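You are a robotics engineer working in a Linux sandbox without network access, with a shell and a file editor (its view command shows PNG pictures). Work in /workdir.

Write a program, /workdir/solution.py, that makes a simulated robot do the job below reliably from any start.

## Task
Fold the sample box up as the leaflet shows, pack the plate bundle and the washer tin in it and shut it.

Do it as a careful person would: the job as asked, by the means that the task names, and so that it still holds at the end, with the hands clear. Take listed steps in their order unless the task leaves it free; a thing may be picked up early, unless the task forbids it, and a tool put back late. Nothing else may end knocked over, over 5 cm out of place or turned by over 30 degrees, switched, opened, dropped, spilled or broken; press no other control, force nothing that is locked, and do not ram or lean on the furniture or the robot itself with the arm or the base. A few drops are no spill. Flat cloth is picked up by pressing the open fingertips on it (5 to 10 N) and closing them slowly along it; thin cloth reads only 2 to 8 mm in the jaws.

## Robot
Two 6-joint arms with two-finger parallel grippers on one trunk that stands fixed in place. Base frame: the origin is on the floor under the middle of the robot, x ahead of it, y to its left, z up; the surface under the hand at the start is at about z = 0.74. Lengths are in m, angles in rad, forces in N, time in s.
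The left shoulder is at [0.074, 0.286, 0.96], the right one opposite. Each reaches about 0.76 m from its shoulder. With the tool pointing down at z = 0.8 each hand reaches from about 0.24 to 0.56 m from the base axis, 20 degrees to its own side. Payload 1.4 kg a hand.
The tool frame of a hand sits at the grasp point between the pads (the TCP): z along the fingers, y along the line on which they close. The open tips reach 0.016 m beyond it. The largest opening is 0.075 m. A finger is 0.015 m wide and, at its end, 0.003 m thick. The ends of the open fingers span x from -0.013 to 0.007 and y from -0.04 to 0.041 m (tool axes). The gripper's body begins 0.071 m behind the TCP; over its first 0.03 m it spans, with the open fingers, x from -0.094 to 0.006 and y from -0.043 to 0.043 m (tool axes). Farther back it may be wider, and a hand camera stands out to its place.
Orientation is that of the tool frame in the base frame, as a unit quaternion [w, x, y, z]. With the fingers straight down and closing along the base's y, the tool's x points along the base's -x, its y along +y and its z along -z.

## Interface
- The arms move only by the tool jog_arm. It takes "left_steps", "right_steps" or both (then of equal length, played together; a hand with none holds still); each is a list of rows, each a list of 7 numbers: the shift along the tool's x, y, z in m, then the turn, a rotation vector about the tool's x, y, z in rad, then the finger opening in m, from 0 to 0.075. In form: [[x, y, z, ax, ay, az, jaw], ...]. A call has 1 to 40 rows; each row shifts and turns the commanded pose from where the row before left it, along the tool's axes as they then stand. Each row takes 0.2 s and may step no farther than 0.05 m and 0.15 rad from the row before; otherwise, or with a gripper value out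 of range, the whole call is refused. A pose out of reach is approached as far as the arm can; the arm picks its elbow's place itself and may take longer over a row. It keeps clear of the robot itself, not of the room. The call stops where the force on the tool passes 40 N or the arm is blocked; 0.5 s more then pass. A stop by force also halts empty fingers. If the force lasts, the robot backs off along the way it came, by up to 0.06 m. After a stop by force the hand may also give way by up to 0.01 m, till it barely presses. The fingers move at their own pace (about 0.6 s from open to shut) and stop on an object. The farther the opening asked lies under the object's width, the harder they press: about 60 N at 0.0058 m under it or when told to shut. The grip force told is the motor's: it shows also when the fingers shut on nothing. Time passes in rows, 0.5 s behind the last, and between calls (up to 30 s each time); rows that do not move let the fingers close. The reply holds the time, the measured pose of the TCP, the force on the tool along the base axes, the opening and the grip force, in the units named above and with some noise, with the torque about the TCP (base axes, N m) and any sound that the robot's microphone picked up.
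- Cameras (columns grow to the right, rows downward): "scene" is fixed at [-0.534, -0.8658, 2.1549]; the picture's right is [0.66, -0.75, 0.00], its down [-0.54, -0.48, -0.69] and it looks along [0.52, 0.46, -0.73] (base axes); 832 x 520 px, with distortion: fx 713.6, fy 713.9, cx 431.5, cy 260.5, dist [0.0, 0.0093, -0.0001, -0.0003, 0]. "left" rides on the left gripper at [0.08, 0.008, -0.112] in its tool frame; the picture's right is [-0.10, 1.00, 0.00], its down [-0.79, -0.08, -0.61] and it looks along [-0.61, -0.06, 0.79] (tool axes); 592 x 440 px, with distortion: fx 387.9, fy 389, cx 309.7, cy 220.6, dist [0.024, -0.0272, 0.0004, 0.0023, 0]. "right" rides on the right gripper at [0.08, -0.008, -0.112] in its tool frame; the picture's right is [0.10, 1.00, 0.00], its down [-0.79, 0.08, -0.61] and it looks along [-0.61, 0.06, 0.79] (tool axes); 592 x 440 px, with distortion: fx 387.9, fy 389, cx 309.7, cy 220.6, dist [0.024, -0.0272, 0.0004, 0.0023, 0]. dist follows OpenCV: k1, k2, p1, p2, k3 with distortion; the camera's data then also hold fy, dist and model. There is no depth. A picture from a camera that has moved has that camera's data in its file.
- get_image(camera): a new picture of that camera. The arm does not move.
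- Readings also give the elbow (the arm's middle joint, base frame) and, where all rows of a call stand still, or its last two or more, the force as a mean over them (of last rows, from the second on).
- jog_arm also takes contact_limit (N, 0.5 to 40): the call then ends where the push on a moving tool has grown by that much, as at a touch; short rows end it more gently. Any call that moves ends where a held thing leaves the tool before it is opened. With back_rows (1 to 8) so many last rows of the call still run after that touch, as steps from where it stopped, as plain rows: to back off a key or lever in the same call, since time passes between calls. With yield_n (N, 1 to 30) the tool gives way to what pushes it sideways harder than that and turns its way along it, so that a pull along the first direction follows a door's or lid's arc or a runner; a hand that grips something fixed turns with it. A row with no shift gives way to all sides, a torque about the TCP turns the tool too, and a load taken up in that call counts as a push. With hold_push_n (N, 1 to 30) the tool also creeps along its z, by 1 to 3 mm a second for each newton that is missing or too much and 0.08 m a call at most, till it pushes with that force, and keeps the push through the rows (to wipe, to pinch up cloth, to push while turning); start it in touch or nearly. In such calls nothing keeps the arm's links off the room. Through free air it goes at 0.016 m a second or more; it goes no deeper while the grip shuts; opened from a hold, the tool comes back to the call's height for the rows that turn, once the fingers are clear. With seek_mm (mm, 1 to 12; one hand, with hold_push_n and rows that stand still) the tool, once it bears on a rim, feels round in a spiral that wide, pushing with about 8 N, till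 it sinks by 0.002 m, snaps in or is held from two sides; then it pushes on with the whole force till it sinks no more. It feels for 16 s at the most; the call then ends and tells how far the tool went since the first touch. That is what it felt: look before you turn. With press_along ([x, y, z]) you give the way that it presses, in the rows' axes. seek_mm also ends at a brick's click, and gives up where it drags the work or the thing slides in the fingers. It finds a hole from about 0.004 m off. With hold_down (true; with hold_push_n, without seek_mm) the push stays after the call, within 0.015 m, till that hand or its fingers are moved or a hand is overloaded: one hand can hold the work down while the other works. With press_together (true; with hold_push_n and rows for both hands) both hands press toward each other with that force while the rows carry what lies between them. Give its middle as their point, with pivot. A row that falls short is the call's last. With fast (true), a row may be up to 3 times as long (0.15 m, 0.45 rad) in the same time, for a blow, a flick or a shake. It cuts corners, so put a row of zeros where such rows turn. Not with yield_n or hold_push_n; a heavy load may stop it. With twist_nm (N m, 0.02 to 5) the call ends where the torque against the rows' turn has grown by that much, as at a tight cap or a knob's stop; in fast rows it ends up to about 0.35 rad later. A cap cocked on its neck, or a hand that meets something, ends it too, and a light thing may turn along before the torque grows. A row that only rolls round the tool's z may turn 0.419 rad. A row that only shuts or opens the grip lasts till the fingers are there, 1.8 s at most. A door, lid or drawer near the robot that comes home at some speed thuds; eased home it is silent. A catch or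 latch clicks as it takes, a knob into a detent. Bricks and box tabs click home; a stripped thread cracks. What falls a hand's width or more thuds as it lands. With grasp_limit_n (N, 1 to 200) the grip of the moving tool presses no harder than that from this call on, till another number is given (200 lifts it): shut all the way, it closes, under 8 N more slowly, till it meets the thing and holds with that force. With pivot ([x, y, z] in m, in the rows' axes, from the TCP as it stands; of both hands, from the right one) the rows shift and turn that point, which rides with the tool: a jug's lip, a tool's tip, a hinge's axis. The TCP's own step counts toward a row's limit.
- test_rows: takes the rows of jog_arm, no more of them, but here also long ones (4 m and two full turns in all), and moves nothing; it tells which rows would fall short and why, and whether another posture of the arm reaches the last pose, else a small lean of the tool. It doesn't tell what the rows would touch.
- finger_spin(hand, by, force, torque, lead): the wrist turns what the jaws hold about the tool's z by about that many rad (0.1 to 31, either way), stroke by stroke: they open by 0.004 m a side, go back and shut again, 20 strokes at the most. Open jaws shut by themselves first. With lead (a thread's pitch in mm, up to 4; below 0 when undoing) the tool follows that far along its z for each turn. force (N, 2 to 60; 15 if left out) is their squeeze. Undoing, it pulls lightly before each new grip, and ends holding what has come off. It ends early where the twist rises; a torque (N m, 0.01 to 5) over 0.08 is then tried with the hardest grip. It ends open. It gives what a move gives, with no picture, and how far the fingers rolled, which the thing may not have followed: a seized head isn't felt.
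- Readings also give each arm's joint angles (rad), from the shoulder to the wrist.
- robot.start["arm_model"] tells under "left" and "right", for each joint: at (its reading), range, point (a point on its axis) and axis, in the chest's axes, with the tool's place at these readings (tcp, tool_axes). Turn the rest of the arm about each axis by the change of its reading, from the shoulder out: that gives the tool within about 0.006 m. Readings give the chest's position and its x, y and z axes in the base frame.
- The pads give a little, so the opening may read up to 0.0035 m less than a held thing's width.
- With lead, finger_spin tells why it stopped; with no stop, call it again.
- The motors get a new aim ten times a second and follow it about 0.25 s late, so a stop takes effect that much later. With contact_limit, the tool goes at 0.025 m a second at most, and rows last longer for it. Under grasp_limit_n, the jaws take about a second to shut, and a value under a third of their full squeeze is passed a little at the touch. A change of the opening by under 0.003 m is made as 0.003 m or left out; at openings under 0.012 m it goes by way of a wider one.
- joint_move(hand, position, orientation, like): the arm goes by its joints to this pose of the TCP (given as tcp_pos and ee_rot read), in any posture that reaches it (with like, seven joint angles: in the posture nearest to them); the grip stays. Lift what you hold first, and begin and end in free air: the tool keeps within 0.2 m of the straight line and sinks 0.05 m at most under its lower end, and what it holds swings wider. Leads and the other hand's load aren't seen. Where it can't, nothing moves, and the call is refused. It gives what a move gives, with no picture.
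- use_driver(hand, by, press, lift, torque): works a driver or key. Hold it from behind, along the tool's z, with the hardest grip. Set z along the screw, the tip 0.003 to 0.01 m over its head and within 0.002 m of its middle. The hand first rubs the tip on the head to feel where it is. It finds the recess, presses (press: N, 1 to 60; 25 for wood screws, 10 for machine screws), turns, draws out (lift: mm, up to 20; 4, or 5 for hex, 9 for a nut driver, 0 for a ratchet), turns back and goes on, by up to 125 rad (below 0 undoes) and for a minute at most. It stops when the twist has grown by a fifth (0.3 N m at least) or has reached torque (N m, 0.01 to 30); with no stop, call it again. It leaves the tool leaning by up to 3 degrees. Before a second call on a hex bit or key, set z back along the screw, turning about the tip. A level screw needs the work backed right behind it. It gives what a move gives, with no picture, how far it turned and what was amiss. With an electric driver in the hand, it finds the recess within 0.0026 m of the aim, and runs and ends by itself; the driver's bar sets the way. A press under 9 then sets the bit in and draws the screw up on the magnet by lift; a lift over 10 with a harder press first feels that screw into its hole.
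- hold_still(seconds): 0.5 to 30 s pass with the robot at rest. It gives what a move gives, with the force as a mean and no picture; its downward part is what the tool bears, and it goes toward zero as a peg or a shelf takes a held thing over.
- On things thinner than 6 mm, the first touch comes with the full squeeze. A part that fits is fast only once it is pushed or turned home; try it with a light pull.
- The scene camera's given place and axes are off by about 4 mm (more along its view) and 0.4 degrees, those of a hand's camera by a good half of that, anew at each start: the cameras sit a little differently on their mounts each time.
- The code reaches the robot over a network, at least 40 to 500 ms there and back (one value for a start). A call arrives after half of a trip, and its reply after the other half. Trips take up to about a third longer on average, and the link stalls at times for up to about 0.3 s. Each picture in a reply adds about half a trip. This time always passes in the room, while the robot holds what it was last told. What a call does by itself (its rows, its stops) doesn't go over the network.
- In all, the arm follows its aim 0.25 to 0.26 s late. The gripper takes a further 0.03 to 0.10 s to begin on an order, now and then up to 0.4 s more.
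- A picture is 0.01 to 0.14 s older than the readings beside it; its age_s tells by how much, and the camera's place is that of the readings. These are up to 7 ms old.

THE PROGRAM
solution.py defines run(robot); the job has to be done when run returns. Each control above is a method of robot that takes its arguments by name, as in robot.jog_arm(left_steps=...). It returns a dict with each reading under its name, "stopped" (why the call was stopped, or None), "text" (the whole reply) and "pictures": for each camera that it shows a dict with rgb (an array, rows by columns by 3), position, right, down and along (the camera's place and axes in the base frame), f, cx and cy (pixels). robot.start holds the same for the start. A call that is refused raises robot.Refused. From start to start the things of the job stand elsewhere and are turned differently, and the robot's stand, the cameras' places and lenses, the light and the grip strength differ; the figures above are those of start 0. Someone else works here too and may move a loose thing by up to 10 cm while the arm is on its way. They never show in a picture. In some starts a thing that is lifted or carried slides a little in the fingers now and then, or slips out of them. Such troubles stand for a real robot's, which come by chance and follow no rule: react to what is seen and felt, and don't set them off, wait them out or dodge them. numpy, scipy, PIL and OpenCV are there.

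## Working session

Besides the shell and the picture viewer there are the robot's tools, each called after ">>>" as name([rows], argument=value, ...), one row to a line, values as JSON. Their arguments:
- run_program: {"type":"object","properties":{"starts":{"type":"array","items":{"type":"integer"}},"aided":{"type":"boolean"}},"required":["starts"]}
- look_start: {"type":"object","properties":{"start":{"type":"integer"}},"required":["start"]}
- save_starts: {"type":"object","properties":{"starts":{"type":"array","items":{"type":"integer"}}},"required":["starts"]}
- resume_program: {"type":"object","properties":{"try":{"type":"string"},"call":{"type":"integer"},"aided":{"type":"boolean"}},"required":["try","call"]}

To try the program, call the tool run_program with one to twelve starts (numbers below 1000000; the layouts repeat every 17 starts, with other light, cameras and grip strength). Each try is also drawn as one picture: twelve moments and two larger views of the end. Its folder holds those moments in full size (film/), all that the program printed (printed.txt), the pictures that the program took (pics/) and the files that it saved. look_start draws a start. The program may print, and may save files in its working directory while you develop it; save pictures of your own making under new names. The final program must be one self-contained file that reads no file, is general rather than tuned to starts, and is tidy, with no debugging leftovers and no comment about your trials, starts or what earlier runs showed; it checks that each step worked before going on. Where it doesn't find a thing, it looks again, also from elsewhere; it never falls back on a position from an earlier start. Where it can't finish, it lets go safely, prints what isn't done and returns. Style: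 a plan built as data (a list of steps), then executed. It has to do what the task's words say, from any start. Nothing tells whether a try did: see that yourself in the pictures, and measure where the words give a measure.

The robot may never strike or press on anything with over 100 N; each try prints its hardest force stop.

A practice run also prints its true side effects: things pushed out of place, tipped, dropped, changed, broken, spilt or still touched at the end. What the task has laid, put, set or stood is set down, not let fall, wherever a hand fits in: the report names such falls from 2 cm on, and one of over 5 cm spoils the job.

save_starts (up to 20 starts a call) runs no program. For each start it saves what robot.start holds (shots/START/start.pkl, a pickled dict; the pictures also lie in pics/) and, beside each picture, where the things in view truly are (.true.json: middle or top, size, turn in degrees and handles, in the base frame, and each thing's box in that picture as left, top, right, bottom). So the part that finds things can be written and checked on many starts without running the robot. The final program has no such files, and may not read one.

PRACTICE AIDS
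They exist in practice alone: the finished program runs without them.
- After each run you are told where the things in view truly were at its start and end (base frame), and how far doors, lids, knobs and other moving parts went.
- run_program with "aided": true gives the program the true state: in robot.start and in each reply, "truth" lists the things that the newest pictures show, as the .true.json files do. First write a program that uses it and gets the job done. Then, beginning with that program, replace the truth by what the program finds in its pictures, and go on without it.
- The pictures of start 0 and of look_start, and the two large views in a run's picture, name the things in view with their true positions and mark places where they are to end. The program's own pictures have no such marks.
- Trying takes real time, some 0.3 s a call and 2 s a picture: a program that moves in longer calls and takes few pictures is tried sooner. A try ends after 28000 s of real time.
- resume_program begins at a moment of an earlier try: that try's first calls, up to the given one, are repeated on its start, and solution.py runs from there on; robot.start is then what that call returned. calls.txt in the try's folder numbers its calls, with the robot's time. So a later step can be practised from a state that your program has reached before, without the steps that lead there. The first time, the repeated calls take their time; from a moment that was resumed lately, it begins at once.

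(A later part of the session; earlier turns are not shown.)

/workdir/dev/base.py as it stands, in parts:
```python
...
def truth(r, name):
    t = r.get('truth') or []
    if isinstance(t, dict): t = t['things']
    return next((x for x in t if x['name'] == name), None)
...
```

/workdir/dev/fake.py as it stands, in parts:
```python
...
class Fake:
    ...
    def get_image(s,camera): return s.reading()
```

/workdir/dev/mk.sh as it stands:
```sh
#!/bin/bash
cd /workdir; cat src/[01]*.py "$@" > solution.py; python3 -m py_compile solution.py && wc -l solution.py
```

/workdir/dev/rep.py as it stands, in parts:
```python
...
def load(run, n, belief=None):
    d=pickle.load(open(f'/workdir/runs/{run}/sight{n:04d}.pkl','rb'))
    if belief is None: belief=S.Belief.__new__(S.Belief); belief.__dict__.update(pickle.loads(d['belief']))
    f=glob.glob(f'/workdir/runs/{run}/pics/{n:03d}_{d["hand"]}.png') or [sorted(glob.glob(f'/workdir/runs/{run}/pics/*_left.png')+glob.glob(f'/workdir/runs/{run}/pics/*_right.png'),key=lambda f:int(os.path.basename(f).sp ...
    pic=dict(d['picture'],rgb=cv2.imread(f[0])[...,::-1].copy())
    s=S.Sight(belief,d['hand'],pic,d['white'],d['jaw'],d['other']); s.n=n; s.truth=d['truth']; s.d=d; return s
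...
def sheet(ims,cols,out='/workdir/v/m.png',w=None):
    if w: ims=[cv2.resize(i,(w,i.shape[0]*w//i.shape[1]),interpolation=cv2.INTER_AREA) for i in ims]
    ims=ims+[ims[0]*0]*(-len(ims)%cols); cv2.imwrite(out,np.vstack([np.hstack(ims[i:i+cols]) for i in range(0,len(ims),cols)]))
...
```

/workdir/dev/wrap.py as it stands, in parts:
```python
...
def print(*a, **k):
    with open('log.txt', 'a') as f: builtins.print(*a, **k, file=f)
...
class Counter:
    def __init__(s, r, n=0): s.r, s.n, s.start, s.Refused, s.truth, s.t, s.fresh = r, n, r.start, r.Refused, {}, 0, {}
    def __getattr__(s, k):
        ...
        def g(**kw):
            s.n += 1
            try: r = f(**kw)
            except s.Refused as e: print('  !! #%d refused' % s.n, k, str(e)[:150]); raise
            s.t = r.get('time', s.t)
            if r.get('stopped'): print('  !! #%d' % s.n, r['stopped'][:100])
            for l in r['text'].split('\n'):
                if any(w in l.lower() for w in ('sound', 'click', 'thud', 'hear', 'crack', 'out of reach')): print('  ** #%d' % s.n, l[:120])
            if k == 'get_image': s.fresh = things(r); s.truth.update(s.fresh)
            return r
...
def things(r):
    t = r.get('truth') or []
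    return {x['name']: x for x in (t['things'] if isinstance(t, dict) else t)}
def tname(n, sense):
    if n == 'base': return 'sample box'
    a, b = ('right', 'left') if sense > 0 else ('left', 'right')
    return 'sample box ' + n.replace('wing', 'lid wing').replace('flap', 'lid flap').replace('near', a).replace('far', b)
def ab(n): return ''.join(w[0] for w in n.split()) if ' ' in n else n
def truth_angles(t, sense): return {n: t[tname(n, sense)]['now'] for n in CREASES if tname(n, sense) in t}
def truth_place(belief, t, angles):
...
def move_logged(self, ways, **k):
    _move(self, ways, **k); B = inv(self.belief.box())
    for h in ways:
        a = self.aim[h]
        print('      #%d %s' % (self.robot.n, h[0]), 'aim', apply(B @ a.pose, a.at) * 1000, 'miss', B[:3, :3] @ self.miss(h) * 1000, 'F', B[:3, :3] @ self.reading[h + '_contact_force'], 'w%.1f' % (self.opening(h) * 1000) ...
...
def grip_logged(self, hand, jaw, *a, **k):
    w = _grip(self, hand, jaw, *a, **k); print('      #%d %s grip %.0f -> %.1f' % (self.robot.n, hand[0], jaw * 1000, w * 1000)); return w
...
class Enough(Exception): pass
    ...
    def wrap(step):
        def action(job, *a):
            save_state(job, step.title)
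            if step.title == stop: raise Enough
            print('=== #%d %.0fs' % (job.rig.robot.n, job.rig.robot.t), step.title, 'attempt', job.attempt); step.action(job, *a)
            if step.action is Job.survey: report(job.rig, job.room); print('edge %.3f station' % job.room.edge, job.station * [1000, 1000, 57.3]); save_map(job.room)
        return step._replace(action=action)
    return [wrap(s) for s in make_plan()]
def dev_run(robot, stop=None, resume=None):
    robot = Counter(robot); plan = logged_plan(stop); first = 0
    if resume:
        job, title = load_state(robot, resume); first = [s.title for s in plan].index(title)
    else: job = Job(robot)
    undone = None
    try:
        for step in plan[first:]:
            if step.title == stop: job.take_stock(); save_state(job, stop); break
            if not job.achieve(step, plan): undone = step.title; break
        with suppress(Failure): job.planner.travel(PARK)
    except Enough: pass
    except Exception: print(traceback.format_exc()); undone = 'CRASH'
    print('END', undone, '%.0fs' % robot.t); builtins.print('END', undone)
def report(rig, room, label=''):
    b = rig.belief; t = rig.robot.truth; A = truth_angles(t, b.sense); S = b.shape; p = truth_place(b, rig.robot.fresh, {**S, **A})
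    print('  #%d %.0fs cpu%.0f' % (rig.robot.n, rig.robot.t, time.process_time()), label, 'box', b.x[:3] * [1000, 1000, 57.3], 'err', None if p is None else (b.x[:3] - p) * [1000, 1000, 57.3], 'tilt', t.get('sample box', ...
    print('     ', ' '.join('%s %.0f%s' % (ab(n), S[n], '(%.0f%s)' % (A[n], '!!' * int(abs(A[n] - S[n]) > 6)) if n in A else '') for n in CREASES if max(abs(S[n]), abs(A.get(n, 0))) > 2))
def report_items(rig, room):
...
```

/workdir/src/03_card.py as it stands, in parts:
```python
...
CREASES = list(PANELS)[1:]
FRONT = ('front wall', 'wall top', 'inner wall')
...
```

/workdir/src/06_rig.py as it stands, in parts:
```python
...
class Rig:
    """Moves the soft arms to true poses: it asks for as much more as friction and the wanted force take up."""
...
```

```bash
cd /workdir; for r in 049 050 051 052 053 054 055; do echo "#### $r"; sed -n '/^def run/,$p' runs/${r}_start11/solution.py | cut -c1-260 | head -16; cut -c1-170 runs/${r}_start11/printed.txt | tail -14; done 2>&1 | head -150
```

```text
#### 049
def run(robot):
    rig = restore(robot, '/workdir/runs/041_start11/state177.pkl'); h = 'left'; o = 'right'
    def f(l): print(l, rig.reading['time'], rig.reading['right_contact_force'], rig.reading['right_tcp_pos'], rig.reading['left_contact_force'], rig.reading['left_tcp_pos'])
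    f('start'); rig.reading = rig.robot.hold_still(seconds=1); f('still')
    rig.move({h: [rig.aim[h]._replace(force=NONE)]}); f('left moved')
    rig.grip(h, 0.045); f('grip')
    rig.grip(h, 0.04, grasp_limit_n=9); f('limit')
    rig.move({o: [rig.aim[o]]}); f('right same')
    rig.move({o: [rig.aim[o]._replace(force=NONE)]}); f('right free'); where(rig, o)
start 477.0 [-0.1, -0.1, 14.3] [0.3081, 0.0325, 0.7881] [-1.5, -0.7, 7.6] [0.4103, 0.1447, 0.8149]
still 479.1 [-1.2, -0.2, 14.4] [0.3081, 0.0326, 0.7881] [-0.3, 0.4, 7.9] [0.4103, 0.1447, 0.8149]
left moved 480.4 [-1.6, -0.7, 13.8] [0.308, 0.0326, 0.7881] [-1.2, 0.8, 6.0] [0.4105, 0.1449, 0.8155]
grip 481.9 [-1.0, -0.4, 14.5] [0.3081, 0.0326, 0.7881] [0.3, 0.9, 4.2] [0.4104, 0.1455, 0.8154]
limit 483.6 [-0.1, -0.3, 13.5] [0.3081, 0.0326, 0.7881] [-0.5, 0.1, 4.5] [0.4101, 0.1468, 0.8155]
right same 484.7 [-1.8, -0.3, 13.6] [0.3081, 0.0326, 0.7881] [-0.3, 0.5, 4.6] [0.4101, 0.1468, 0.8155]
right free 486.6 [-2.2, -0.9, -0.3] [0.3093, 0.0354, 0.7911] [-1.0, 0.1, 5.8] [0.41, 0.1469, 0.8155]
  487s  r aim [86.5 45.  35.8] miss [-2.5 -1.  -1.2] F [ 2.2  0.8 -0.3] w 2.0 lag 5mm 1deg
#### 050
def run(robot):
    rig = restore(robot, '/workdir/runs/044_start11/state185.pkl'); pl = planner(rig, 0.66); h = 'left'; o = 'right'; B = rig.belief.box()
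    def f(l): print(l, rig.reading['time'], rig.reading['right_contact_force'], rig.reading['right_tcp_pos'], rig.reading['left_finger_force'], rig.reading.get('stopped'))
    R = B[:3, :3].T @ rig.aim[h].pose[:3, :3]
    f('start'); rig.move({h: pl.aims(R, [Key(np.array([-0.015, -0.078, 0.016]), 0.024, step=0.007)])}); f('deep')
    for w in (0.014, 0.011, 0.008, 0.005):
        rig.grip(h, w, 5); f('grip')
    print(rig.reading['text'])
    rig.grip(h, 0.014, 4); f('open'); rig.grip(h, 0.0, 6, grasp_limit_n=9); f('light')
    rig.move({o: [rig.aim[o]]}); f('right same')
    rig.move({o: [rig.aim[o]._replace(force=NONE)]}); f('right free'); where(rig, o)
right_mean force: [0.01, -0.03, 0.6]
right_torque: [0.0, 0.0, -0.04]
right_grip_width: 0.002
right_finger_force: 59.9
right_joint angles: [0.843, 0.571, 0.0, 1.909, 0.279, 1.19, -0.649]
right_elbow: [0.168, -0.1779, 1.1821]
left joints allow a turn about the tool's z of: [2.443, -1.745]
chest position: [-0.0, -0.0001, 0.96]
chest axes: [[1.0, 0.0, 0.0], [0.0, 1.0, 0.0], [0.0, 0.0, 1.0]]
open 498.8 [0.0, -0.8, 1.0] [0.3097, 0.0355, 0.791] 1.9 None
light 501.3 [-1.0, 0.3, 1.7] [0.3097, 0.0354, 0.791] 9.2 None
right same 502.4 [-0.5, -1.2, 0.8] [0.3097, 0.0354, 0.791] 8.8 None
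right free 504.4 [2.3, 2.3, -6.6] [0.3072, 0.038, 0.8018] 8.7 None
  504s  r aim [86.5 45.  35.8] miss [ 0.  -4.1 10.1] F [-2.4 -2.2 -6.6] w 2.0 lag 14mm 2deg
#### 051
def run(robot):
    rig = restore(robot, '/workdir/runs/044_start11/state185.pkl'); pl = planner(rig, 0.66); h = 'left'; o = 'right'; B = rig.belief.box()
    R0 = B[:3, :3].T @ rig.aim[h].pose[:3, :3]; R = R0 @ rot(0.42 * Y)
    def go(R, x, y, z, F, jaw, label=''):
        rig.move({h: pl.aims(R, [Key(np.array([x, y, z]), jaw, -F * Z, NONE, step=0.006)])})
        if label: pk(rig, h, label)
    go(R0, 0.0, -0.076, 0.03, 0, 0.026); go(R, 0.045, -0.076, 0.03, 0, 0.026, 'leaned')
    rig.grip(h, 0.0, 8, grasp_limit_n=10); pk(rig, h, 'light'); go(R, 0.045, -0.079, 0.02, 10, 0.0, 'press'); save(rig)
    a = rig.aim[o]._replace(force=NONE); rig.move({o: [a]}); rig.grip(o, 0.04); a = a._replace(jaw=0.04); rig.move({o: [a._replace(pose=up(a.pose, 0.06))]}); sync(pl, (h,))
    st = upright_stroke(pl, 'left side', 0.045, 3); cost, Ro = pl.choose({o: st}); print('cost', cost); A = pl.aims(Ro[o], st.keys)
    pl.travel(o, A[0]); rig.move({o: A[1:]}); pk(rig, h, 'held'); save(rig)
    for F in (4, 8):
        rig.move({o: [A[-1]._replace(force=B[:3, :3] @ np.array([F, 0, -3.0]))]}); where(rig, o); pk(rig, h, 'push')
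    save(rig)
    for F in (16, 24): go(R, 0.045, -0.079, 0.015, F, 0.0, 'press')
    save(rig)
cost 0.1986077719375926
#199 held [ 32.6 -78.9  17.4] F [ 2.   0.6 10.3] w9 [90.4, 60.3, 119.2, 87.9, 89.6] grip 9
== saved call 199
  513s  r aim [-86.5  45.   35.9] miss [-0.  -0.9 -1.5] F [-5.8  0.3  4.5] w 2.2 lag 49mm 9deg
#201 push [ 32.6 -79.2  17.3] F [ 1.4 -1.8 11.6] w9 [90.4, 60.4, 119.1, 87.9, 89.6] grip 9
  515s  r aim [-86.5  45.   35.9] miss [ 2.7 -0.7 -1.1] F [-6.1  1.5  4.3] w 2.0 lag 70mm 15deg
#203 push [ 32.9 -81.4  17.3] F [ 3.  -1.6 11.8] w9 [90.4, 60.5, 119.1, 88.0, 89.6] grip 9
== saved call 203
#205 press [ 33.3 -84.1  17.8] F [ 9.8 -2.3 18.8] w9 [90.4, 60.5, 119.0, 87.9, 89.6] grip 9
#207 press [ 34.9 -84.6  18.6] F [ 9.7 -4.4 26.1] w9 [90.4, 60.5, 119.0, 87.9, 89.5] grip 10
== saved call 207
#209 open [ 33.6 -86.3  17.4] F [11.4 -3.6 25.4] w16 [90.3, 60.5, 116.2, 87.8, 88.0] grip 0
#211 open [ 31.8 -90.6  16.9] F [11.5 -4.8 27.3] w29 [90.3, 60.1, 115.1, 87.8, 88.0] grip 0
== saved call 211
#### 052
def run(robot):
    rig = restore(robot, '/workdir/runs/041_start11/state171.pkl'); pl = planner(rig, 0.66); h = 'left'; o = 'right'; B = rig.belief.box()
    R0 = B[:3, :3].T @ rig.aim[h].pose[:3, :3]; R = R0 @ rot(0.42 * Y)
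    def go(R, x, y, z, F, jaw, label='', finger=NONE):
        rig.move({h: pl.aims(R, [Key(np.array([x, y, z]), jaw, np.array(F, float), finger, step=0.006)])})
        if label: pk(rig, h, label)
    a = rig.aim[o]._replace(force=NONE); rig.move({o: [a]}); rig.grip(o, 0.04); a = a._replace(jaw=0.04); rig.move({o: [a._replace(pose=up(a.pose, 0.06))]}); sync(pl, (h,))
    st = upright_stroke(pl, 'left side', 0.045, 10); cost, Ro = pl.choose({o: st}); print('cost', cost); A = pl.aims(Ro[o], st.keys)
    pl.travel(o, A[0]); rig.move({o: A[1:]}); pk(rig, h, 'held'); save(rig)
    for a, r, F, jaw in ((160, 0.04, (0, 1.4, -3.8), 0.055), (180, 0.04, (0, 0, -5), 0.055), (200, 0.04, (0, -1, -6), None), (220, 0.038, (0, -1, -4), None), (240, 0.038, (0, -1, -3), None), (255, 0.038, (0, -1, -1), None)):
        p = on_panel(pl, 'inner wall', 0.015, r, -0.0015, front_shape(a)); go(R0, -0.015, p[1], p[2], F, jaw or p[1] + 0.087, str(a), Y)
    save(rig)
    rig.grip(h, 0.0, 8, grasp_limit_n=10); pk(rig, h, 'light'); rig.grip(h, 0.0, 8, grasp_limit_n=25); pk(rig, h, 'firm'); save(rig)
    rig.grip(h, 0.02, 5); pk(rig, h, 'open'); rig.grip(h, 0.04, 5); pk(rig, h, 'open'); save(rig)
#180 160 [-13.3 -40.8  70.4] F [-0.6  0.8  0.3] w55 [71.4, 30.5, 9.9, 89.9, 81.6] grip 1
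#182 180 [-10.6 -51.5  53. ] F [-0.3 -1.5  2.3] w55 [63.8, 28.9, 9.0, 89.9, 81.6] grip 0
#184 200 [ -8.3 -62.8  34.1] F [ 1.5 -2.8  1.8] w49 [61.1, 27.8, 8.8, 89.9, 81.6] grip 0
#186 220 [ -8.2 -67.1  30.6] F [-2.5 -1.4  4.2] w42 [63.8, 28.5, 8.7, 89.9, 81.6] grip 2
#188 240 [ -7.9 -80.2  30. ] F [ 0.8 -2.5  7.5] w32 [60.9, 26.9, 6.3, 90.2, 81.6] grip 3
  !! #189 stopped in row 2 (left hand): the held thing left the tool; the comman
#194 255 [ -7.3 -90.8  30.2] F [ 3.1 -3.9  6.3] w24 [59.4, 26.3, 7.8, 89.7, 81.3] grip 2
== saved call 194
#196 light [ -7.3 -95.6  29.5] F [-0.5 -3.7  7.4] w17 [57.8, 28.8, 6.5, 89.7, 81.3] grip 8
#198 firm [ -7.4 -79.4  38. ] F [ 3.5  0.  12.8] w6 [79.9, 11.3, -1.5, 89.7, 80.9] grip 22
== saved call 198
#200 open [ -8.5 -78.2  36.2] F [ 0.9 -1.4  6.8] w20 [73.4, 21.3, 5.7, 90.0, 80.9] grip 0
#202 open [ -9.2 -75.9  35.1] F [ 0.1 -0.5  9. ] w40 [65.1, 21.3, 5.7, 90.2, 80.9] grip 0
== saved call 202
#### 053
def run(robot):
    rig = restore(robot, '/workdir/runs/040_start11/state152.pkl'); pl = planner(rig, 0.66)
    roll_front(pl)
#171  [ 39.5 -42.2  46.6] F [-0.8  0.8  2.6] w47 [87.7, 96.8, 16.6, 90.0, 90.0] grip 0
#173  [ 39.5 -45.6  42.7] F [-0.8  2.6  4.5] w42 [88.0, 97.0, 24.0, 90.1, 90.0] grip 1
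  !! #174 stopped in row 2 (left hand): the held thing left the tool; the comman
#179  [ 41.3 -54.7  40.9] F [-0.   0.9  5.2] w31 [88.3, 96.8, 36.1, 90.1, 90.0] grip 3
#181  [ 42.  -61.1  39.8] F [-0.3  1.1  1.7] w25 [88.9, 97.0, 46.4, 90.1, 90.0] grip 4
== saved call 181
#183 light [ 42.5 -64.8  39.3] F [ 0.6 -0.6  2.4] w17 [88.9, 96.4, 63.9, 90.0, 89.9] grip 11
#185 press [-79.7 -84.1  77. ] F [-2.  -0.1 10.8] w16 [88.9, 96.4, 63.9, 90.0, 89.9] grip 10
#187 press [-79.3 -85.   74.4] F [-6.4 -1.  17.1] w17 [88.9, 96.4, 63.9, 90.0, 89.9] grip 12
#189 press [-77.4 -87.   70.4] F [-8.2  0.2 22.8] w17 [88.9, 96.4, 63.9, 90.0, 89.9] grip 15
#191 press [-74.4 -87.5  61.2] F [-9.7 -0.1 24.5] w19 [88.9, 96.2, 64.3, 90.0, 90.0] grip 13
== saved call 191
#194 open [-73.9 -83.2  64.6] F [0.4 1.9 1.9] w30 [88.7, 95.0, 56.7, 89.8, 89.9] grip 1
== saved call 194
#### 054
def run(robot):
    rig = restore(robot, '/workdir/runs/053_start11/state167.pkl'); pl = planner(rig, 0.66); h = 'left'; o = 'right'; B = rig.belief.box()
    R = B[:3, :3].T @ rig.aim[h].pose[:3, :3]
    def go(y, z, F, jaw, label='x'):
        rig.move({h: pl.aims(R, [Key(np.array([0.042, y, z]), jaw, np.array(F, float), Y, step=0.006)])})
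        if label: pk(rig, h, label)
    go(-0.039, 0.058, (0, 0, -5.5), 0.055); go(-0.041, 0.042, (0, -1, -6), 0.05); go(-0.044, 0.025, (0, -2, -6), 0.044); save(rig)
    go(-0.057, 0.024, (0, -1, -4), 0.03); save(rig)
    go(-0.063, 0.024, (0, 0, -2), 0.03)
    for n in (12, 25, 45): rig.grip(h, 0.0, 8, grasp_limit_n=n); pk(rig, h, 'grip')
    save(rig); rig.grip(h, 0.03, 5); pk(rig, h, 'open'); save(rig)
#169 x [ 40.1 -36.6  54. ] F [-0.8  0.7  2.2] w55 [90.2, 85.8, 14.3, 89.0, 90.0] grip 0
#171 x [ 39.8 -43.   39.3] F [0.7 1.2 3.5] w50 [89.2, 97.4, 25.9, 90.0, 90.0] grip 1
#173 x [ 40.4 -47.5  20.9] F [ 1.5 -0.4  5. ] w44 [89.3, 96.3, 48.6, 90.0, 90.0] grip 0
== saved call 173
#175 x [ 40.4 -55.3  21.6] F [0.7 2.3 2.2] w30 [89.2, 96.2, 55.6, 90.0, 90.0] grip 2
== saved call 175
#177 x [ 39.8 -55.3  22.5] F [-0.5  2.4 -0.1] w30 [89.0, 96.3, 55.5, 90.0, 90.0] grip 1
#179 grip [ 40.3 -58.8  22.3] F [ 0.2  0.5 -0.4] w23 [88.9, 96.0, 64.4, 90.0, 90.0] grip 9
#181 grip [ 40.6 -59.4  22.7] F [-0.3 -0.3  0.3] w21 [88.9, 89.4, 73.8, 89.1, 89.9] grip 20
#183 grip [ 41.5 -64.7  24. ] F [2.6 0.9 1. ] w9 [89.9, 71.8, 108.4, 88.4, 90.0] grip 43
== saved call 183
#185 open [ 39.  -63.5  23.7] F [0.  0.4 0.2] w30 [89.6, 77.5, 101.5, 88.6, 89.9] grip 0
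== saved call 185
#### 055
def run(robot):
    rig = restore(robot, '/workdir/runs/054_start11/state185.pkl'); pl = planner(rig, 0.66); h = 'left'; o = 'right'; B = rig.belief.box()
```

```bash
cd /workdir; for r in 055 056 057; do echo "#### $r"; sed -n '/^def run/,$p' runs/${r}_start11/solution.py | cut -c1-260 | head -16; cut -c1-170 runs/${r}_start11/printed.txt | head -24; done 2>&1 | head -100
```

```text
#### 055
def run(robot):
    rig = restore(robot, '/workdir/runs/054_start11/state185.pkl'); pl = planner(rig, 0.66); h = 'left'; o = 'right'; B = rig.belief.box()
    print(list(robot.start.keys()))
    a = rig.aim[h]._replace(force=NONE); rig.move({h: [a._replace(pose=up(a.pose, 0.06), step=0.01)]}, grasp_limit_n=200); sync(pl, (h, o, 'scene'))
    st = Stroke(landing(Key(np.array([0.035, -0.0775, 0.059]), 0.0, -3 * Z), 0.03), *stances(Y, LEANS), FRONT)
    cost, R = pl.choose({h: st}); A = pl.aims(R[h], st.keys); print(cost, R[h])
    rig.move({h: A}); pk(rig, h, 'on')
    for F in (7, 12, 18, 25):
        rig.move({h: [A[-1]._replace(force=-F * Z)] * 2}); print(rig.reading['text'][-200:].replace('\n', '|')); pk(rig, h, 'press %d' % F)
    rig.move({h: [A[2], A[0]]}); pk(rig, h, 'off')
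    unpinch(rig, o); sync(pl, (h, o, 'scene')); save(rig)
['stopped', 'text', 'time', 'left_tcp_pos', 'left_ee_rot', 'left_contact_force', 'left_torque', 'left_grip_width', 'left_finger_force', 'left_joint angles', 'left_elbow',
  #189  {'fw': 89.6, 'wt': 78.6, 'iw': 100.6, 'rs': 89.9, 'rfe': 89.6, 'rbe': 85.1, 'ls': 88.6, 'lfe': 89.6, 'lbe': 85.8} moved [0.9 0.  0.3] tilt 0
0.004999999999999987 [[ 1.   0.   0.1]
 [ 0.  -1.   0. ]
 [ 0.1  0.  -1. ]]
#191 on [ 36.  -77.6  59.6] F [1.  0.1 1.9] w0 [89.6, 80.4, 98.8, 88.7, 89.9] grip 41
 [0.17, -0.1691, 1.1768]|left joints allow a turn about the tool's z of: [1.396, -1.047]|chest position: [-0.0002, -0.0001, 0.96]|chest axes: [[1.0, 0.0, 0.0002], [0.0, 1
#193 press 7 [ 36.1 -77.7  59.2] F [ 0.1 -1.6  7.4] w0 [89.6, 80.4, 98.8, 88.7, 89.9] grip 40
 -0.1691, 1.1768]|left joints allow a turn about the tool's z of: [2.443, -1.222]|chest position: [-0.0002, -0.0002, 0.96]|chest axes: [[1.0, 0.0, 0.0003], [0.0, 1.0, 0.0
#195 press 12 [ 36.5 -78.1  59.2] F [-0.3  0.  12.4] w0 [89.6, 80.5, 98.6, 88.7, 89.8] grip 39
 -0.1691, 1.1768]|left joints allow a turn about the tool's z of: [2.443, -1.745]|chest position: [-0.0003, -0.0002, 0.96]|chest axes: [[1.0, 0.0, 0.0003], [0.0, 1.0, 0.0
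#197 press 18 [ 36.7 -78.4  58.6] F [-0.5  0.5 15.9] w0 [89.6, 85.6, 93.6, 89.0, 89.8] grip 40
 -0.1691, 1.1768]|left joints allow a turn about the tool's z of: [2.443, -1.745]|chest position: [-0.0004, -0.0002, 0.96]|chest axes: [[1.0, 0.0, 0.0004], [0.0, 1.0, 0.0
#199 press 25 [ 37.6 -78.1  58. ] F [ 0.8  0.2 23.4] w0 [89.6, 90.3, 88.9, 89.2, 89.8] grip 40
#201 off [ 35.3 -77.5  89.8] F [ 0.2 -0.5 -0.6] w0 [89.5, 90.5, 88.7, 89.2, 89.8] grip 41
  #207  {'fw': 89.5, 'wt': 90.5, 'iw': 88.7, 'rs': 89.8, 'rfe': 89.6, 'rbe': 85.1, 'ls': 89.2, 'lfe': 89.6, 'lbe': 85.8} moved [ 0.5 -0.3 -0.3] tilt 0
== saved call 207
#### 056
def run(robot):
    rig = restore(robot, '/workdir/runs/055_start11/state207.pkl'); pl = planner(rig, 0.66)
    hoist(pl, 'left wing', [('right side', -0.035, (b, 0.021)) for b in (-0.02, 0.01)]); save(rig)
    hoist(pl, 'right wing', [('left side', 0.035, (b, 0.021)) for b in (0.02, -0.01)]); save(rig)
    hoist(pl, 'flap', [('right side', -0.035, (0, 0.021), 30), ('left side', 0.035, (0, 0.021), 30)]); save(rig)
    fold_panel(pl, 'right', 'left wing', 0.02, 168, [(0.02, 0.16, 'lid'), (0.04, 0.16, 'lid'), (0, 0.11, 'back wall')], hold=4); save(rig)
    fold_panel(pl, 'right', 'right wing', -0.02, 168, [(-0.02, 0.16, 'lid'), (0.0, 0.16, 'lid'), (0, 0.11, 'back wall')], hold=4); save(rig)
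    fold_panel(pl, 'right', 'flap', -0.035, 170, [(0, 0.16, 'lid'), (0, 0.19, 'lid'), (0, 0.11, 'back wall')], hold=4); save(rig)
--- hoist left wing
pair left cost 0.18 [ 0.   0.6 -0.8] [ 0.  -0.8 -0.6] hold [-103.2  193.     3. ] [-0.  0. -1.] [ 0.4 -0.9 -0. ] time 1.1
Traceback (most recent call last):
  File "solution.py", line 1097, in run
    hoist(pl, 'left wing', [('right side', -0.035, (b, 0.021)) for b in (-0.02, 0.01)]); save(rig)
    ~~~~~^^^^^^^^^^^^^^^^^^^^^^^^^^^^^^^^^^^^^^^^^^^^^^^^^^^^^^^^^^^^^^^^^^^^^^^^^^^^^^
  File "solution.py", line 1051, in hoist
    h, o, st, A, H = pair(pl, [(h, *hoist_strokes(pl, name, *g)) for h in SIDE for g in grips]); take_places(pl, h, o, A, H)
                                                                                                 ~~~~~~~~~~~^^^^^^^^^^^^^^^^
  File "solution.py", line 1035, in take_places
    try: pl.travel(h, A[0]); pl.travel(o, H[0])
         ~~~~~~~~~^^^^^^^^^
  File "solution.py", line 751, in travel
    self.rig.swing(hand, self.route(hand, self.belief.joints(hand, aim.pose)[0], aim.jaw), aim)
    ~~~~~~~~~~~~~~^^^^^^^^^^^^^^^^^^^^^^^^^^^^^^^^^^^^^^^^^^^^^^^^^^^^^^^^^^^^^^^^^^^^^^^^^^^^^
  File "solution.py", line 561, in swing
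    self.play({hand: (np.array(qs[1:]), [aim.jaw] * len(qs), np.zeros((len(qs) - 1, 6)))})
    ~~~~~~~~~^^^^^^^^^^^^^^^^^^^^^^^^^^^^^^^^^^^^^^^^^^^^^^^^^^^^^^^^^^^^^^^^^^^^^^^^^^^^^
  File "solution.py", line 525, in play
    self.send({h: list(zip(self.commands(h, qs, forces), jaws)) for h, (qs, jaws, forces) in tracks.items()}, **options)
#### 057
def run(robot):
    rig = restore(robot, '/workdir/runs/055_start11/state207.pkl'); pl = planner(rig, 0.66)
    hoist(pl, 'left wing', [('right side', -0.035, (b, 0.021)) for b in (-0.02, 0.01)]); save(rig)
    hoist(pl, 'right wing', [('left side', 0.035, (b, 0.021)) for b in (0.02, -0.01)]); save(rig)
    hoist(pl, 'flap', [('right side', -0.035, (0, 0.021), 30), ('left side', 0.035, (0, 0.021), 30)]); save(rig)
    fold_panel(pl, 'right', 'left wing', 0.02, 168, [(0.02, 0.16, 'lid'), (0.04, 0.16, 'lid'), (0, 0.11, 'back wall')], hold=4); save(rig)
    fold_panel(pl, 'right', 'right wing', -0.02, 168, [(-0.02, 0.16, 'lid'), (0.0, 0.16, 'lid'), (0, 0.11, 'back wall')], hold=4); save(rig)
    fold_panel(pl, 'right', 'flap', -0.035, 170, [(0, 0.16, 'lid'), (0, 0.19, 'lid'), (0, 0.11, 'back wall')], hold=4); save(rig)
--- hoist left wing
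pair left cost 0.18 [ 0.   0.6 -0.8] [ 0.  -0.8 -0.6] hold [-103.2  193.     3. ] [-0.  0. -1.] [ 0.4 -0.9 -0. ] time 0.9
  other first
  527s hold r aim [-103.2  193.     3. ] miss [-1.1  2.1 -0.2] F [ 0.2 -0.3 21.1] w 29.9 lag 89mm 12deg
  530s grip 60.2 l aim [86.6 35.  33.9] miss [ 1.7 -0.5 -1.5] F [ 0.3 -0.6  0.7] w 2.0 lag 2mm 0deg
  534s up l aim [ 36.  35. 127.] miss [-0.9 -2.  -1.1] F [ 0.6 -0.6 -1.2] w 2.0 lag 5mm 1deg
   #213 {'llw': 34.3, 'rs': 90.2, 'rbe': 85.1, 'lid': 2.3, 'rfe': 89.6, 'lbe': 85.8, 'bw': -2.6, 'iw': 88.8, 'wt': 90.5, 'fw': 89.5, 'ls': 89.2}
  #218 free {'fw': 89.5, 'wt': 90.5, 'iw': 88.8, 'rs': 90.2, 'rfe': 89.6, 'rbe': 85.1, 'ls': 89.2, 'lw': 8.5, 'lfe': 89.6, 'lbe': 85.8} moved [ 0.6 -0.2 -0. ] tilt 0
== saved call 218
--- hoist right wing
pair left cost 0.02 [ 0.   0.2 -1. ] [ 0.  -1.  -0.2] hold [103.2 193.    3. ] [-0.  0. -1.] [ 0.8 -0.5 -0. ] time 1.7
  other first
  556s hold r aim [103.2 193.    3. ] miss [ 1.  -0.8  0.1] F [-0.  -0.4 22.6] w 29.9 lag 42mm 7deg
  559s grip 59.8 l aim [-86.9  34.9  33.5] miss [ 0.9  1.5 -0.2] F [0.2 0.2 0.3] w 2.0 lag 5mm 0deg
  563s up l aim [-36.1  34.9 126.8] miss [ 0.8  0.2 -0.4] F [-1.9  2.1 -0.9] w 2.0 lag 5mm 1deg
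   #224 {'rlw': 32.2, 'ls': 91.4, 'lbe': 85.8, 'lid': 2.2, 'rbe': 85.0, 'bw': -3.5, 'iw': 88.8, 'fw': 89.5, 'rs': 90.2, 'llw': 8.5}
  #229 free {'fw': 89.5, 'wt': 90.5, 'iw': 88.8, 'rs': 90.2, 'rw': 6.8, 'rbe': 85.0, 'ls': 90.9, 'lw': 8.5, 'lfe': 89.6, 'lbe': 85.8} moved [-0.   0.3  0.1] tilt 0
== saved call 229
--- hoist flap
pair left cost 0.12 [ 0.   0.5 -0.9] [ 0.  -0.9 -0.5] hold [  0.  310.6   3. ] [ 0.  0. -1.] [-0.1 -1.  -0. ] time 1.2
  584s hold r aim [ -0.  310.6   3. ] miss [ 1.4  0.5 -0.5] F [-0.5  0.  20.9] w 29.9 lag 62mm 11deg
  587s grip 59.9 l aim [86.4 34.8 34.2] miss [ 0.7  0.  -1.2] F [ 1.   0.1 -0.2] w 2.0 lag 3mm 0deg
  592s up l aim [ 86.4  84.8 156.5] miss [-0.5 -0.3 -3. ] F [ 3.7 -2.3 -2.5] w 2.0 lag 5mm 0deg
   #235 {'lf': 29.1, 'rs': 90.1, 'rbe': 84.8, 'lid': 2.6, 'bw': -2.1, 'rlw': 6.8, 'llw': 8.5, 'iw': 88.8, 'wt': 90.4, 'lbe': 85.5, 'ls': 90.9}
```

```bash
cd /workdir; python3 - <<'E'
import sys; sys.path.insert(0,'dev')
from rep import *
ims=[]
for run,ns in (('070_start3',[221,222]),('070_start11',[191,192])):
    for n in ns:
        s=load(run,n); ims.append(s.picture['rgb'][...,::-1].copy())
sheet(ims,2)
E
```

```text
(no output)
```

View /workdir/v/m.png

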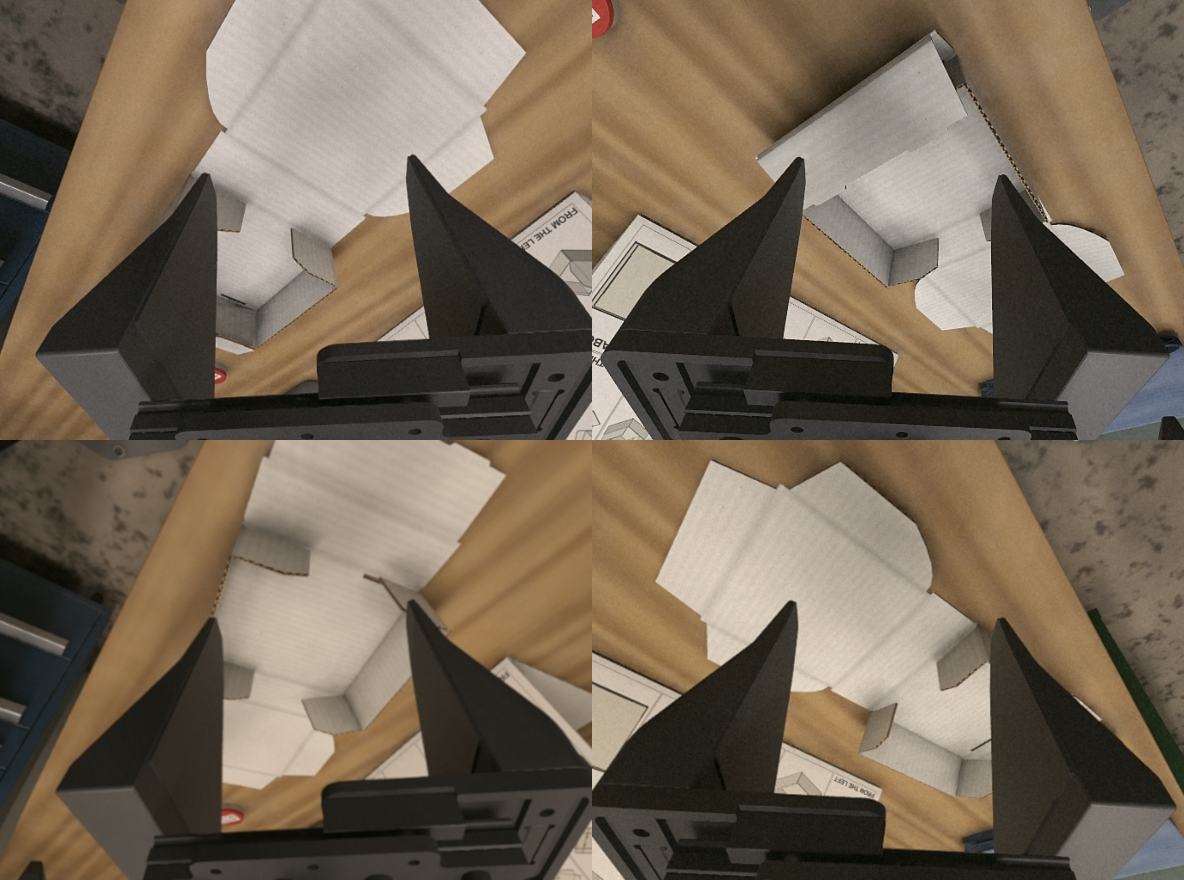

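```bash
cd /workdir; python3 - <<'E'
import re
s=open('dev/wrap.py').read()
s=s.replace("""def report(rig, room, label=''):
    b = rig.belief; t = rig.robot.truth; A = truth_angles(t, b.sense); S = b.shape; p = truth_place(b, rig.robot.fresh, {**S, **A})""",
"""WATCH = []
def peek(rig, hands, label=''):
    t = {}
    for c in list(hands) + ['scene']:
        t.update(things(rig.robot.get_image(camera=c))); A = truth_angles(t, rig.belief.sense)
        if all(n in A for n in WATCH): break
    print('        ~#%d' % rig.robot.n, label, ' '.join('%s %s' % (ab(n), '%.0f' % A[n] if n in A else '?') for n in WATCH), 'tilt', t.get('sample box', {}).get('tilt'))
def watch(*names, hands=None):
    WATCH[:] = names
    def move(self, ways, **k):
        for aims in zip(*ways.values()):
            move_logged(self, {h: [a] for h, a in zip(ways, aims)}, **k); peek(self, ways)
    def grip(self, hand, *a, **k):
        w = grip_logged(self, hand, *a, **k); peek(self, [hand]); return w
    Rig.move = lambda self, ways, **k: (move if hands is None or set(ways) & set(hands) else move_logged)(self, ways, **k); Rig.grip = grip
def report(rig, room, label=''):
    b = rig.belief; t = rig.robot.truth; A = truth_angles(t, b.sense); S = b.shape; p = truth_place(b, rig.robot.fresh, {**S, **A}); old = {n: rig.robot.n - rig.robot.when.get(tname(n, b.sense), 0) > 3 for n in CREASES}""")
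s=s.replace("""'(%.0f%s)' % (A[n], '!!' * int(abs(A[n] - S[n]) > 6))""","""'(%.0f%s)' % (A[n], '~' if old[n] else '!!' * int(abs(A[n] - S[n]) > 6))""")
s=s.replace("s.r, s.n, s.start, s.Refused, s.truth, s.t, s.fresh = r, n, r.start, r.Refused, {}, 0, {}","s.r, s.n, s.start, s.Refused, s.truth, s.t, s.fresh, s.when = r, n, r.start, r.Refused, {}, 0, {}, {}")
s=s.replace("s.fresh = things(r); s.truth.update(s.fresh)","s.fresh = things(r); s.truth.update(s.fresh); s.when.update({n: s.n for n in s.fresh})")
s=s.replace("def dev_run(robot, stop=None, resume=None):","def dev_run(robot, stop=None, resume=None, tries=None):")
s=s.replace("    if resume:\n","    if tries: plan = [s._replace(tries=tries) for s in plan]\n    if resume:\n")
open('dev/wrap.py','w').write(s)
E
cat > dev/x.py <<'E'
def run(robot):
    watch(*FRONT, 'far front ear', 'near front ear', hands=['left'])
    dev_run(robot, resume='/workdir/runs/070_start11/state0172.pkl', stop='press its tabs home', tries=1)
E
dev/mk.sh dev/wrap.py dev/x.py; sed -n '170,176p' runs/070_start11/calls.txt | cut -c1-100
```

```text
2106 solution.py
170 506.0 s jog_arm
171 506.3 s get_image
172 506.9 s get_image
173 512.7 s jog_arm
174 513.1 s get_image
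175 513.8 s get_image
176 518.5 s jog_arm
```

>>> resume_program(try="070_start11", call=172, aided=true)

```text
start 11: the program ran to its end; ended at 597 s after 64 calls; force stops 0; side effects: none; picture: runs/071_start11/film.png
truly, at the start (base frame, m): sample box middle [0.434, 0.087, 0.741], turned -180.0 degrees; plate bundle middle [0.375, -0.301, 0.748], turned -54.0 degrees; sample box inside top [0.434, 0.085, 0.743], turned -180.0 degrees; washer tin middle [0.567, -0.323, 0.748], turned -119.0 degrees; folded work shirt middle [0.49, 0.546, 0.769], turned -89.0 degrees; sample box inner wall middle [0.434, 0.257, 0.741], turned to -0.0 degrees (shut 90.0, open 0.0); sample box right front ear middle [0.32, 0.194, 0.741], turned to -0.0 degrees (shut 90.0, open 0.0); folded work shirt middle [0.507, 0.551, 0.749], turned -91.0 degrees; sample box wall top middle [0.434, 0.227, 0.741], turned to -0.0 degrees (shut 90.0, open 0.0); sample box front wall middle [0.434, 0.196, 0.741], turned to -0.0 degrees (shut 90.0, open 0.0); top tool cabinet drawer middle [-0.1, -0.717, 0.872], slid to 0.0 (shut 0.0, open 0.375); sample box lid flap middle [0.435, -0.226, 0.741], turned to 0.0 degrees (shut 90.0, open 0.0); sample box right side middle [0.32, 0.087, 0.741], turned to -0.0 degrees (shut 90.0, open 0.0); sample box left front ear middle [0.548, 0.195, 0.741], turned to -0.0 degrees (shut 90.0, open 0.0); second tool cabinet drawer middle [-0.1, -0.717, 0.779], slid to 0.0 (shut 0.0, open 0.375); sample box right lid wing middle [0.331, -0.13, 0.741], turned to 0.0 degrees (shut 90.0, open 0.0)
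truly, at the end (base frame, m): sample box middle [0.413, 0.089, 0.741], turned 180.0 degrees; plate bundle middle [0.374, -0.346, 0.748], turned -54.0 degrees; sample box inside top [0.413, 0.088, 0.743], turned 180.0 degrees; washer tin middle [0.567, -0.323, 0.748], turned -119.0 degrees; folded work shirt middle [0.49, 0.546, 0.769], turned -89.0 degrees; folded work shirt middle [0.507, 0.551, 0.749], turned -91.0 degrees; sample box wall top middle [0.414, 0.204, 0.788], turned to 56.0 degrees (shut 90.0, open 0.0); sample box inner wall middle [0.414, 0.179, 0.805], turned to 41.7 degrees (shut 90.0, open 0.0); sample box lid flap middle [0.411, -0.223, 0.742], turned to 0.3 degrees (shut 90.0, open 0.0); sample box right front ear middle [0.356, 0.169, 0.77], turned to 87.9 degrees (shut 90.0, open 0.0); sample box front wall middle [0.414, 0.188, 0.763], turned to 52.1 degrees (shut 90.0, open 0.0); sample box left front ear middle [0.474, 0.168, 0.771], turned to 88.8 degrees (shut 90.0, open 0.0)
truly, parts that move: sample box inner wall turns from 90 (shut) to 0 (open) degrees: -0 at the start, -0.1 to 77.8 on the way, 41.7 at the end; sample box right front ear turns from 90 (shut) to 0 (open) degrees: -0 at the start, -27.7 to 155.1 on the way, 87.9 at the end; sample box wall top turns from 90 (shut) to 0 (open) degrees: -0 at the start, -0 to 97 on the way, 56 at the end; sample box front wall turns from 90 (shut) to 0 (open) degrees: -0 at the start, -0.1 to 90.5 on the way, 52.1 at the end; top tool cabinet drawer slides from 0 (shut) to 375 (open) mm: 0 at the start, 0 to 0 on the way, 0 at the end; sample box lid flap turns from 90 (shut) to 0 (open) degrees: 0 at the start, 0 to 0.3 on the way, 0.3 at the end; sample box right side turns from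 90 (shut) to 0 (open) degrees: -0 at the start, -0.1 to 146.2 on the way, 87.5 at the end; sample box left front ear turns from 90 (shut) to 0 (open) degrees: -0 at the start, -12.8 to 156.6 on the way, 88.8 at the end
END roll the front wall over
```

```bash
cd /workdir; cat > dev/lg.sh <<'E'
#!/bin/bash
# compact log: joins peek lines to their move
awk '/^ *~#/{sub(/^ *~#[0-9]+ */,""); printf " | %s", $0; next} {printf "\n%s", $0}' /workdir/runs/$1/log.txt | grep -v 'plan cost 100' | sed -e 's/  */ /g' -e 's/\[ /[/g' -e 's/\. / /g' -e 's/\.\]/]/g' -e 's/ tilt 0//' | cut -c1-${W:-190}
E
chmod +x dev/lg.sh; dev/lg.sh 071_start11
```

```text
=== #172 0s roll the front wall over attempt 0
 plan cost 2.0 option 0 of 2 {'l': ([0.41, 0.0, -0.91], [0.91, 0.0, 0.41]), 'r': ([0.0, -0.56, -0.83], [0.0, 0.83, -0.56])} at [406.5 91.3] 0.2s
 fit #174 l 80/99 [0.5 1.7 1.1] 0.1s
 fit #175 r 57/63 [0.2 -0.4 -0.3] 0.1s
 #176 r aim [-86.5 45 35.9] miss [-0.4 -1.6 -0.7] F [-1.6 -1 12.9] w2.0
 #177 l aim [42 -207 72.9] miss [0.3 0.7 -1.8] F [-0.9 -0.1 -0.2] w0.0 | fw 8 wt 1 iw -0 ffe 88 nfe 87
 #179 l aim [42 -207 12.9] miss [2.2 0.9 -1.8] F [-0.9 0 0.4] w0.0 | fw 8 wt 0 iw -0 ffe 88 nfe 87
 #181 l aim [42 -207 2.9] miss [2.7 0.2 3 ] F [1.9 -0.2 1.6] w0.0 | fw 8 wt 0 iw -0 ffe 88 nfe 87
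 #183 l aim [42 -207 2.9] miss [3.2 0.3 3.2] F [1.4 0.1 2.9] w0.0 | fw 8 wt 0 iw -0 ffe 88 nfe 87
 #185 l aim [42 -195 6.2] miss [2.4 -5.7 0.1] F [-0.2 -4.2 1 ] w0.0 | fw 8 wt 0 iw -0 ffe 88 nfe 87
 #187 l aim [42 -189.5 41.4] miss [2.3 -0.4 1.3] F [-0.7 -1.1 0 ] w0.0 | fw 23 wt 4 iw 3 ffe 88 nfe 87
 #189 l aim [42 -175.5 64.7] miss [3.2 -1.2 1.1] F [-0.3 -1.9 -1.2] w12.2 | fw 31 wt 10 iw 9 ffe 88 nfe 87
 #191 l aim [42 -155.6 83.7] miss [2.6 -1.1 1.9] F [-0.7 -2.8 -0.7] w23.0 | fw 42 wt 11 iw 10 ffe 88 nfe 87
 #193 l aim [42 -131.6 98.9] miss [1.9 0.4 3.2] F [-0.4 -1.8 0.4] w37.6 | fw 58 wt 10 iw 9 ffe 88 nfe 87
 #195 l aim [42 -108.1 109.1] miss [1.1 2 1.8] F [-1.7 -1.5 -0.3] w51.3 | fw 74 wt 8 iw 7 ffe 89 nfe 88
 #197 l aim [42 -83.1 113.3] miss [0.8 2.7 -0.3] F [0.3 -1.2 -0.2] w54.2 | fw 88 wt 7 iw 6 ffe 90 nfe 89
 #199 l aim [42 -62.7 102.3] miss [0.1 5.8 2.4] F [0.5 -3.1 1.8] w54.2 | fw 90 wt 24 iw 13 ffe 90 nfe 90
 #201 l aim [42 -51.4 94 ] miss [-0.7 5.3 0.7] F [0.6 -1.7 3.2] w54.2 | fw 90 wt 41 iw 14 ffe 90 nfe 90
 #203 l aim [42 -43.6 82.6] miss [-0.7 5.3 -3.8] F [0.2 -0.1 3.9] w54.4 | fw 90 wt 61 iw 13 ffe 90 nfe 91
 #205 r aim [-86.5 45 100.9] miss [-0 0.2 -2.3] F [0.2 0.5 0.1] w39.9
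 plan cost 0.7 option 0 of 2 {'l': ([0.41, 0.0, -0.91], [0.91, 0.0, 0.41]), 'r': ([0.0, -0.39, -0.92], [0.0, 0.92, -0.39])} at [406.4 91.8] 0.1s
 #207 r aim [86.5 45 35.6] miss [-1.1 -0.5 -1 ] F [0.2 0.5 13.4] w2.0
 #208 l aim [42 -39 61.3] miss [-1.7 1.2 -8.8] F [-0.1 -1.2 3.9] w54.2 | fw 90 wt 94 iw 13 ffe 90 nfe 90
 #210 l aim [42 -41 45.3] miss [-1.9 -2.3 -6.6] F [1.1 -0 3.6] w49.8 | fw 90 wt 97 iw 29 ffe 90 nfe 90
 #212 l aim [42 -44 28.3] miss [-2.9 -2.9 -5.4] F [-1 2.4 5.9] w43.9 | fw 90 wt 96 iw 47 ffe 90 nfe 90
 #214 l aim [42 -57 27.3] miss [-2.5 -0.5 -4.1] F [-1.4 2.9 4.9] w30.8 | fw 90 wt 96 iw 56 ffe 90 nfe 90
 #216 l aim [42 -63 27.3] miss [-2.8 6.1 -3.5] F [3 2.2 1.7] w30.4 | fw 90 wt 96 iw 56 ffe 90 nfe 90
 #218 l aim [42 -63 27.3] miss [-2.7 5.9 -3.6] F [0.3 1 2.5] w30.4 | fw 90 wt 96 iw 56 ffe 90 nfe 90
 #220 l grip 0 -> 20.1 | fw 89 wt 87 iw 78 ffe 90 nfe 90
 #222 l grip 30 -> 29.9 | fw 88 wt 86 iw 71 ffe 90 nfe 90
 #224 l aim [42 -63 27.3] miss [-3.3 5.1 -0.3] F [-3.2 2.8 -0.7] w29.9 | fw 88 wt 86 iw 68 ffe 90 nfe 90
 #226 l aim [42 -63 87.3] miss [1.9 1.5 -1.6] F [0.1 -0 -0.3] w29.9 | fw 52 wt 56 iw 42 ffe 89 nfe 88
 #228 r aim [86.5 45 100.6] miss [-1.3 0.3 -1.7] F [0.9 -1 -0.1] w40.1
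roll the front wall over: the inner wall did not go in
 #231 l aim [35.1 -77.1 114.4] miss [0.7 -0.6 0.1] F [1.2 -0.6 0.4] w29.9 | fw 52 wt 56 iw 42 ffe 89 nfe 88
 fit #234 l 90/108 [-0.7 -0.2 -0.3] 0.1s
 fit #235 r 78/99 [1.5 -2.1 0.2] 0.1s
 #235 590s cpu4 box [406.6 90.4 180.2] err [-6.7 0.9 0.6]
 fw 52(52) wt 90(56!!) iw 90(42!!) flap -3(0) ns 90(88) nw 9(12) nfe 147(88!!) nbe 84(92!!) fs 85(85) ffe 69(89!!) fbe 87(86)
END roll the front wall over 597s
```

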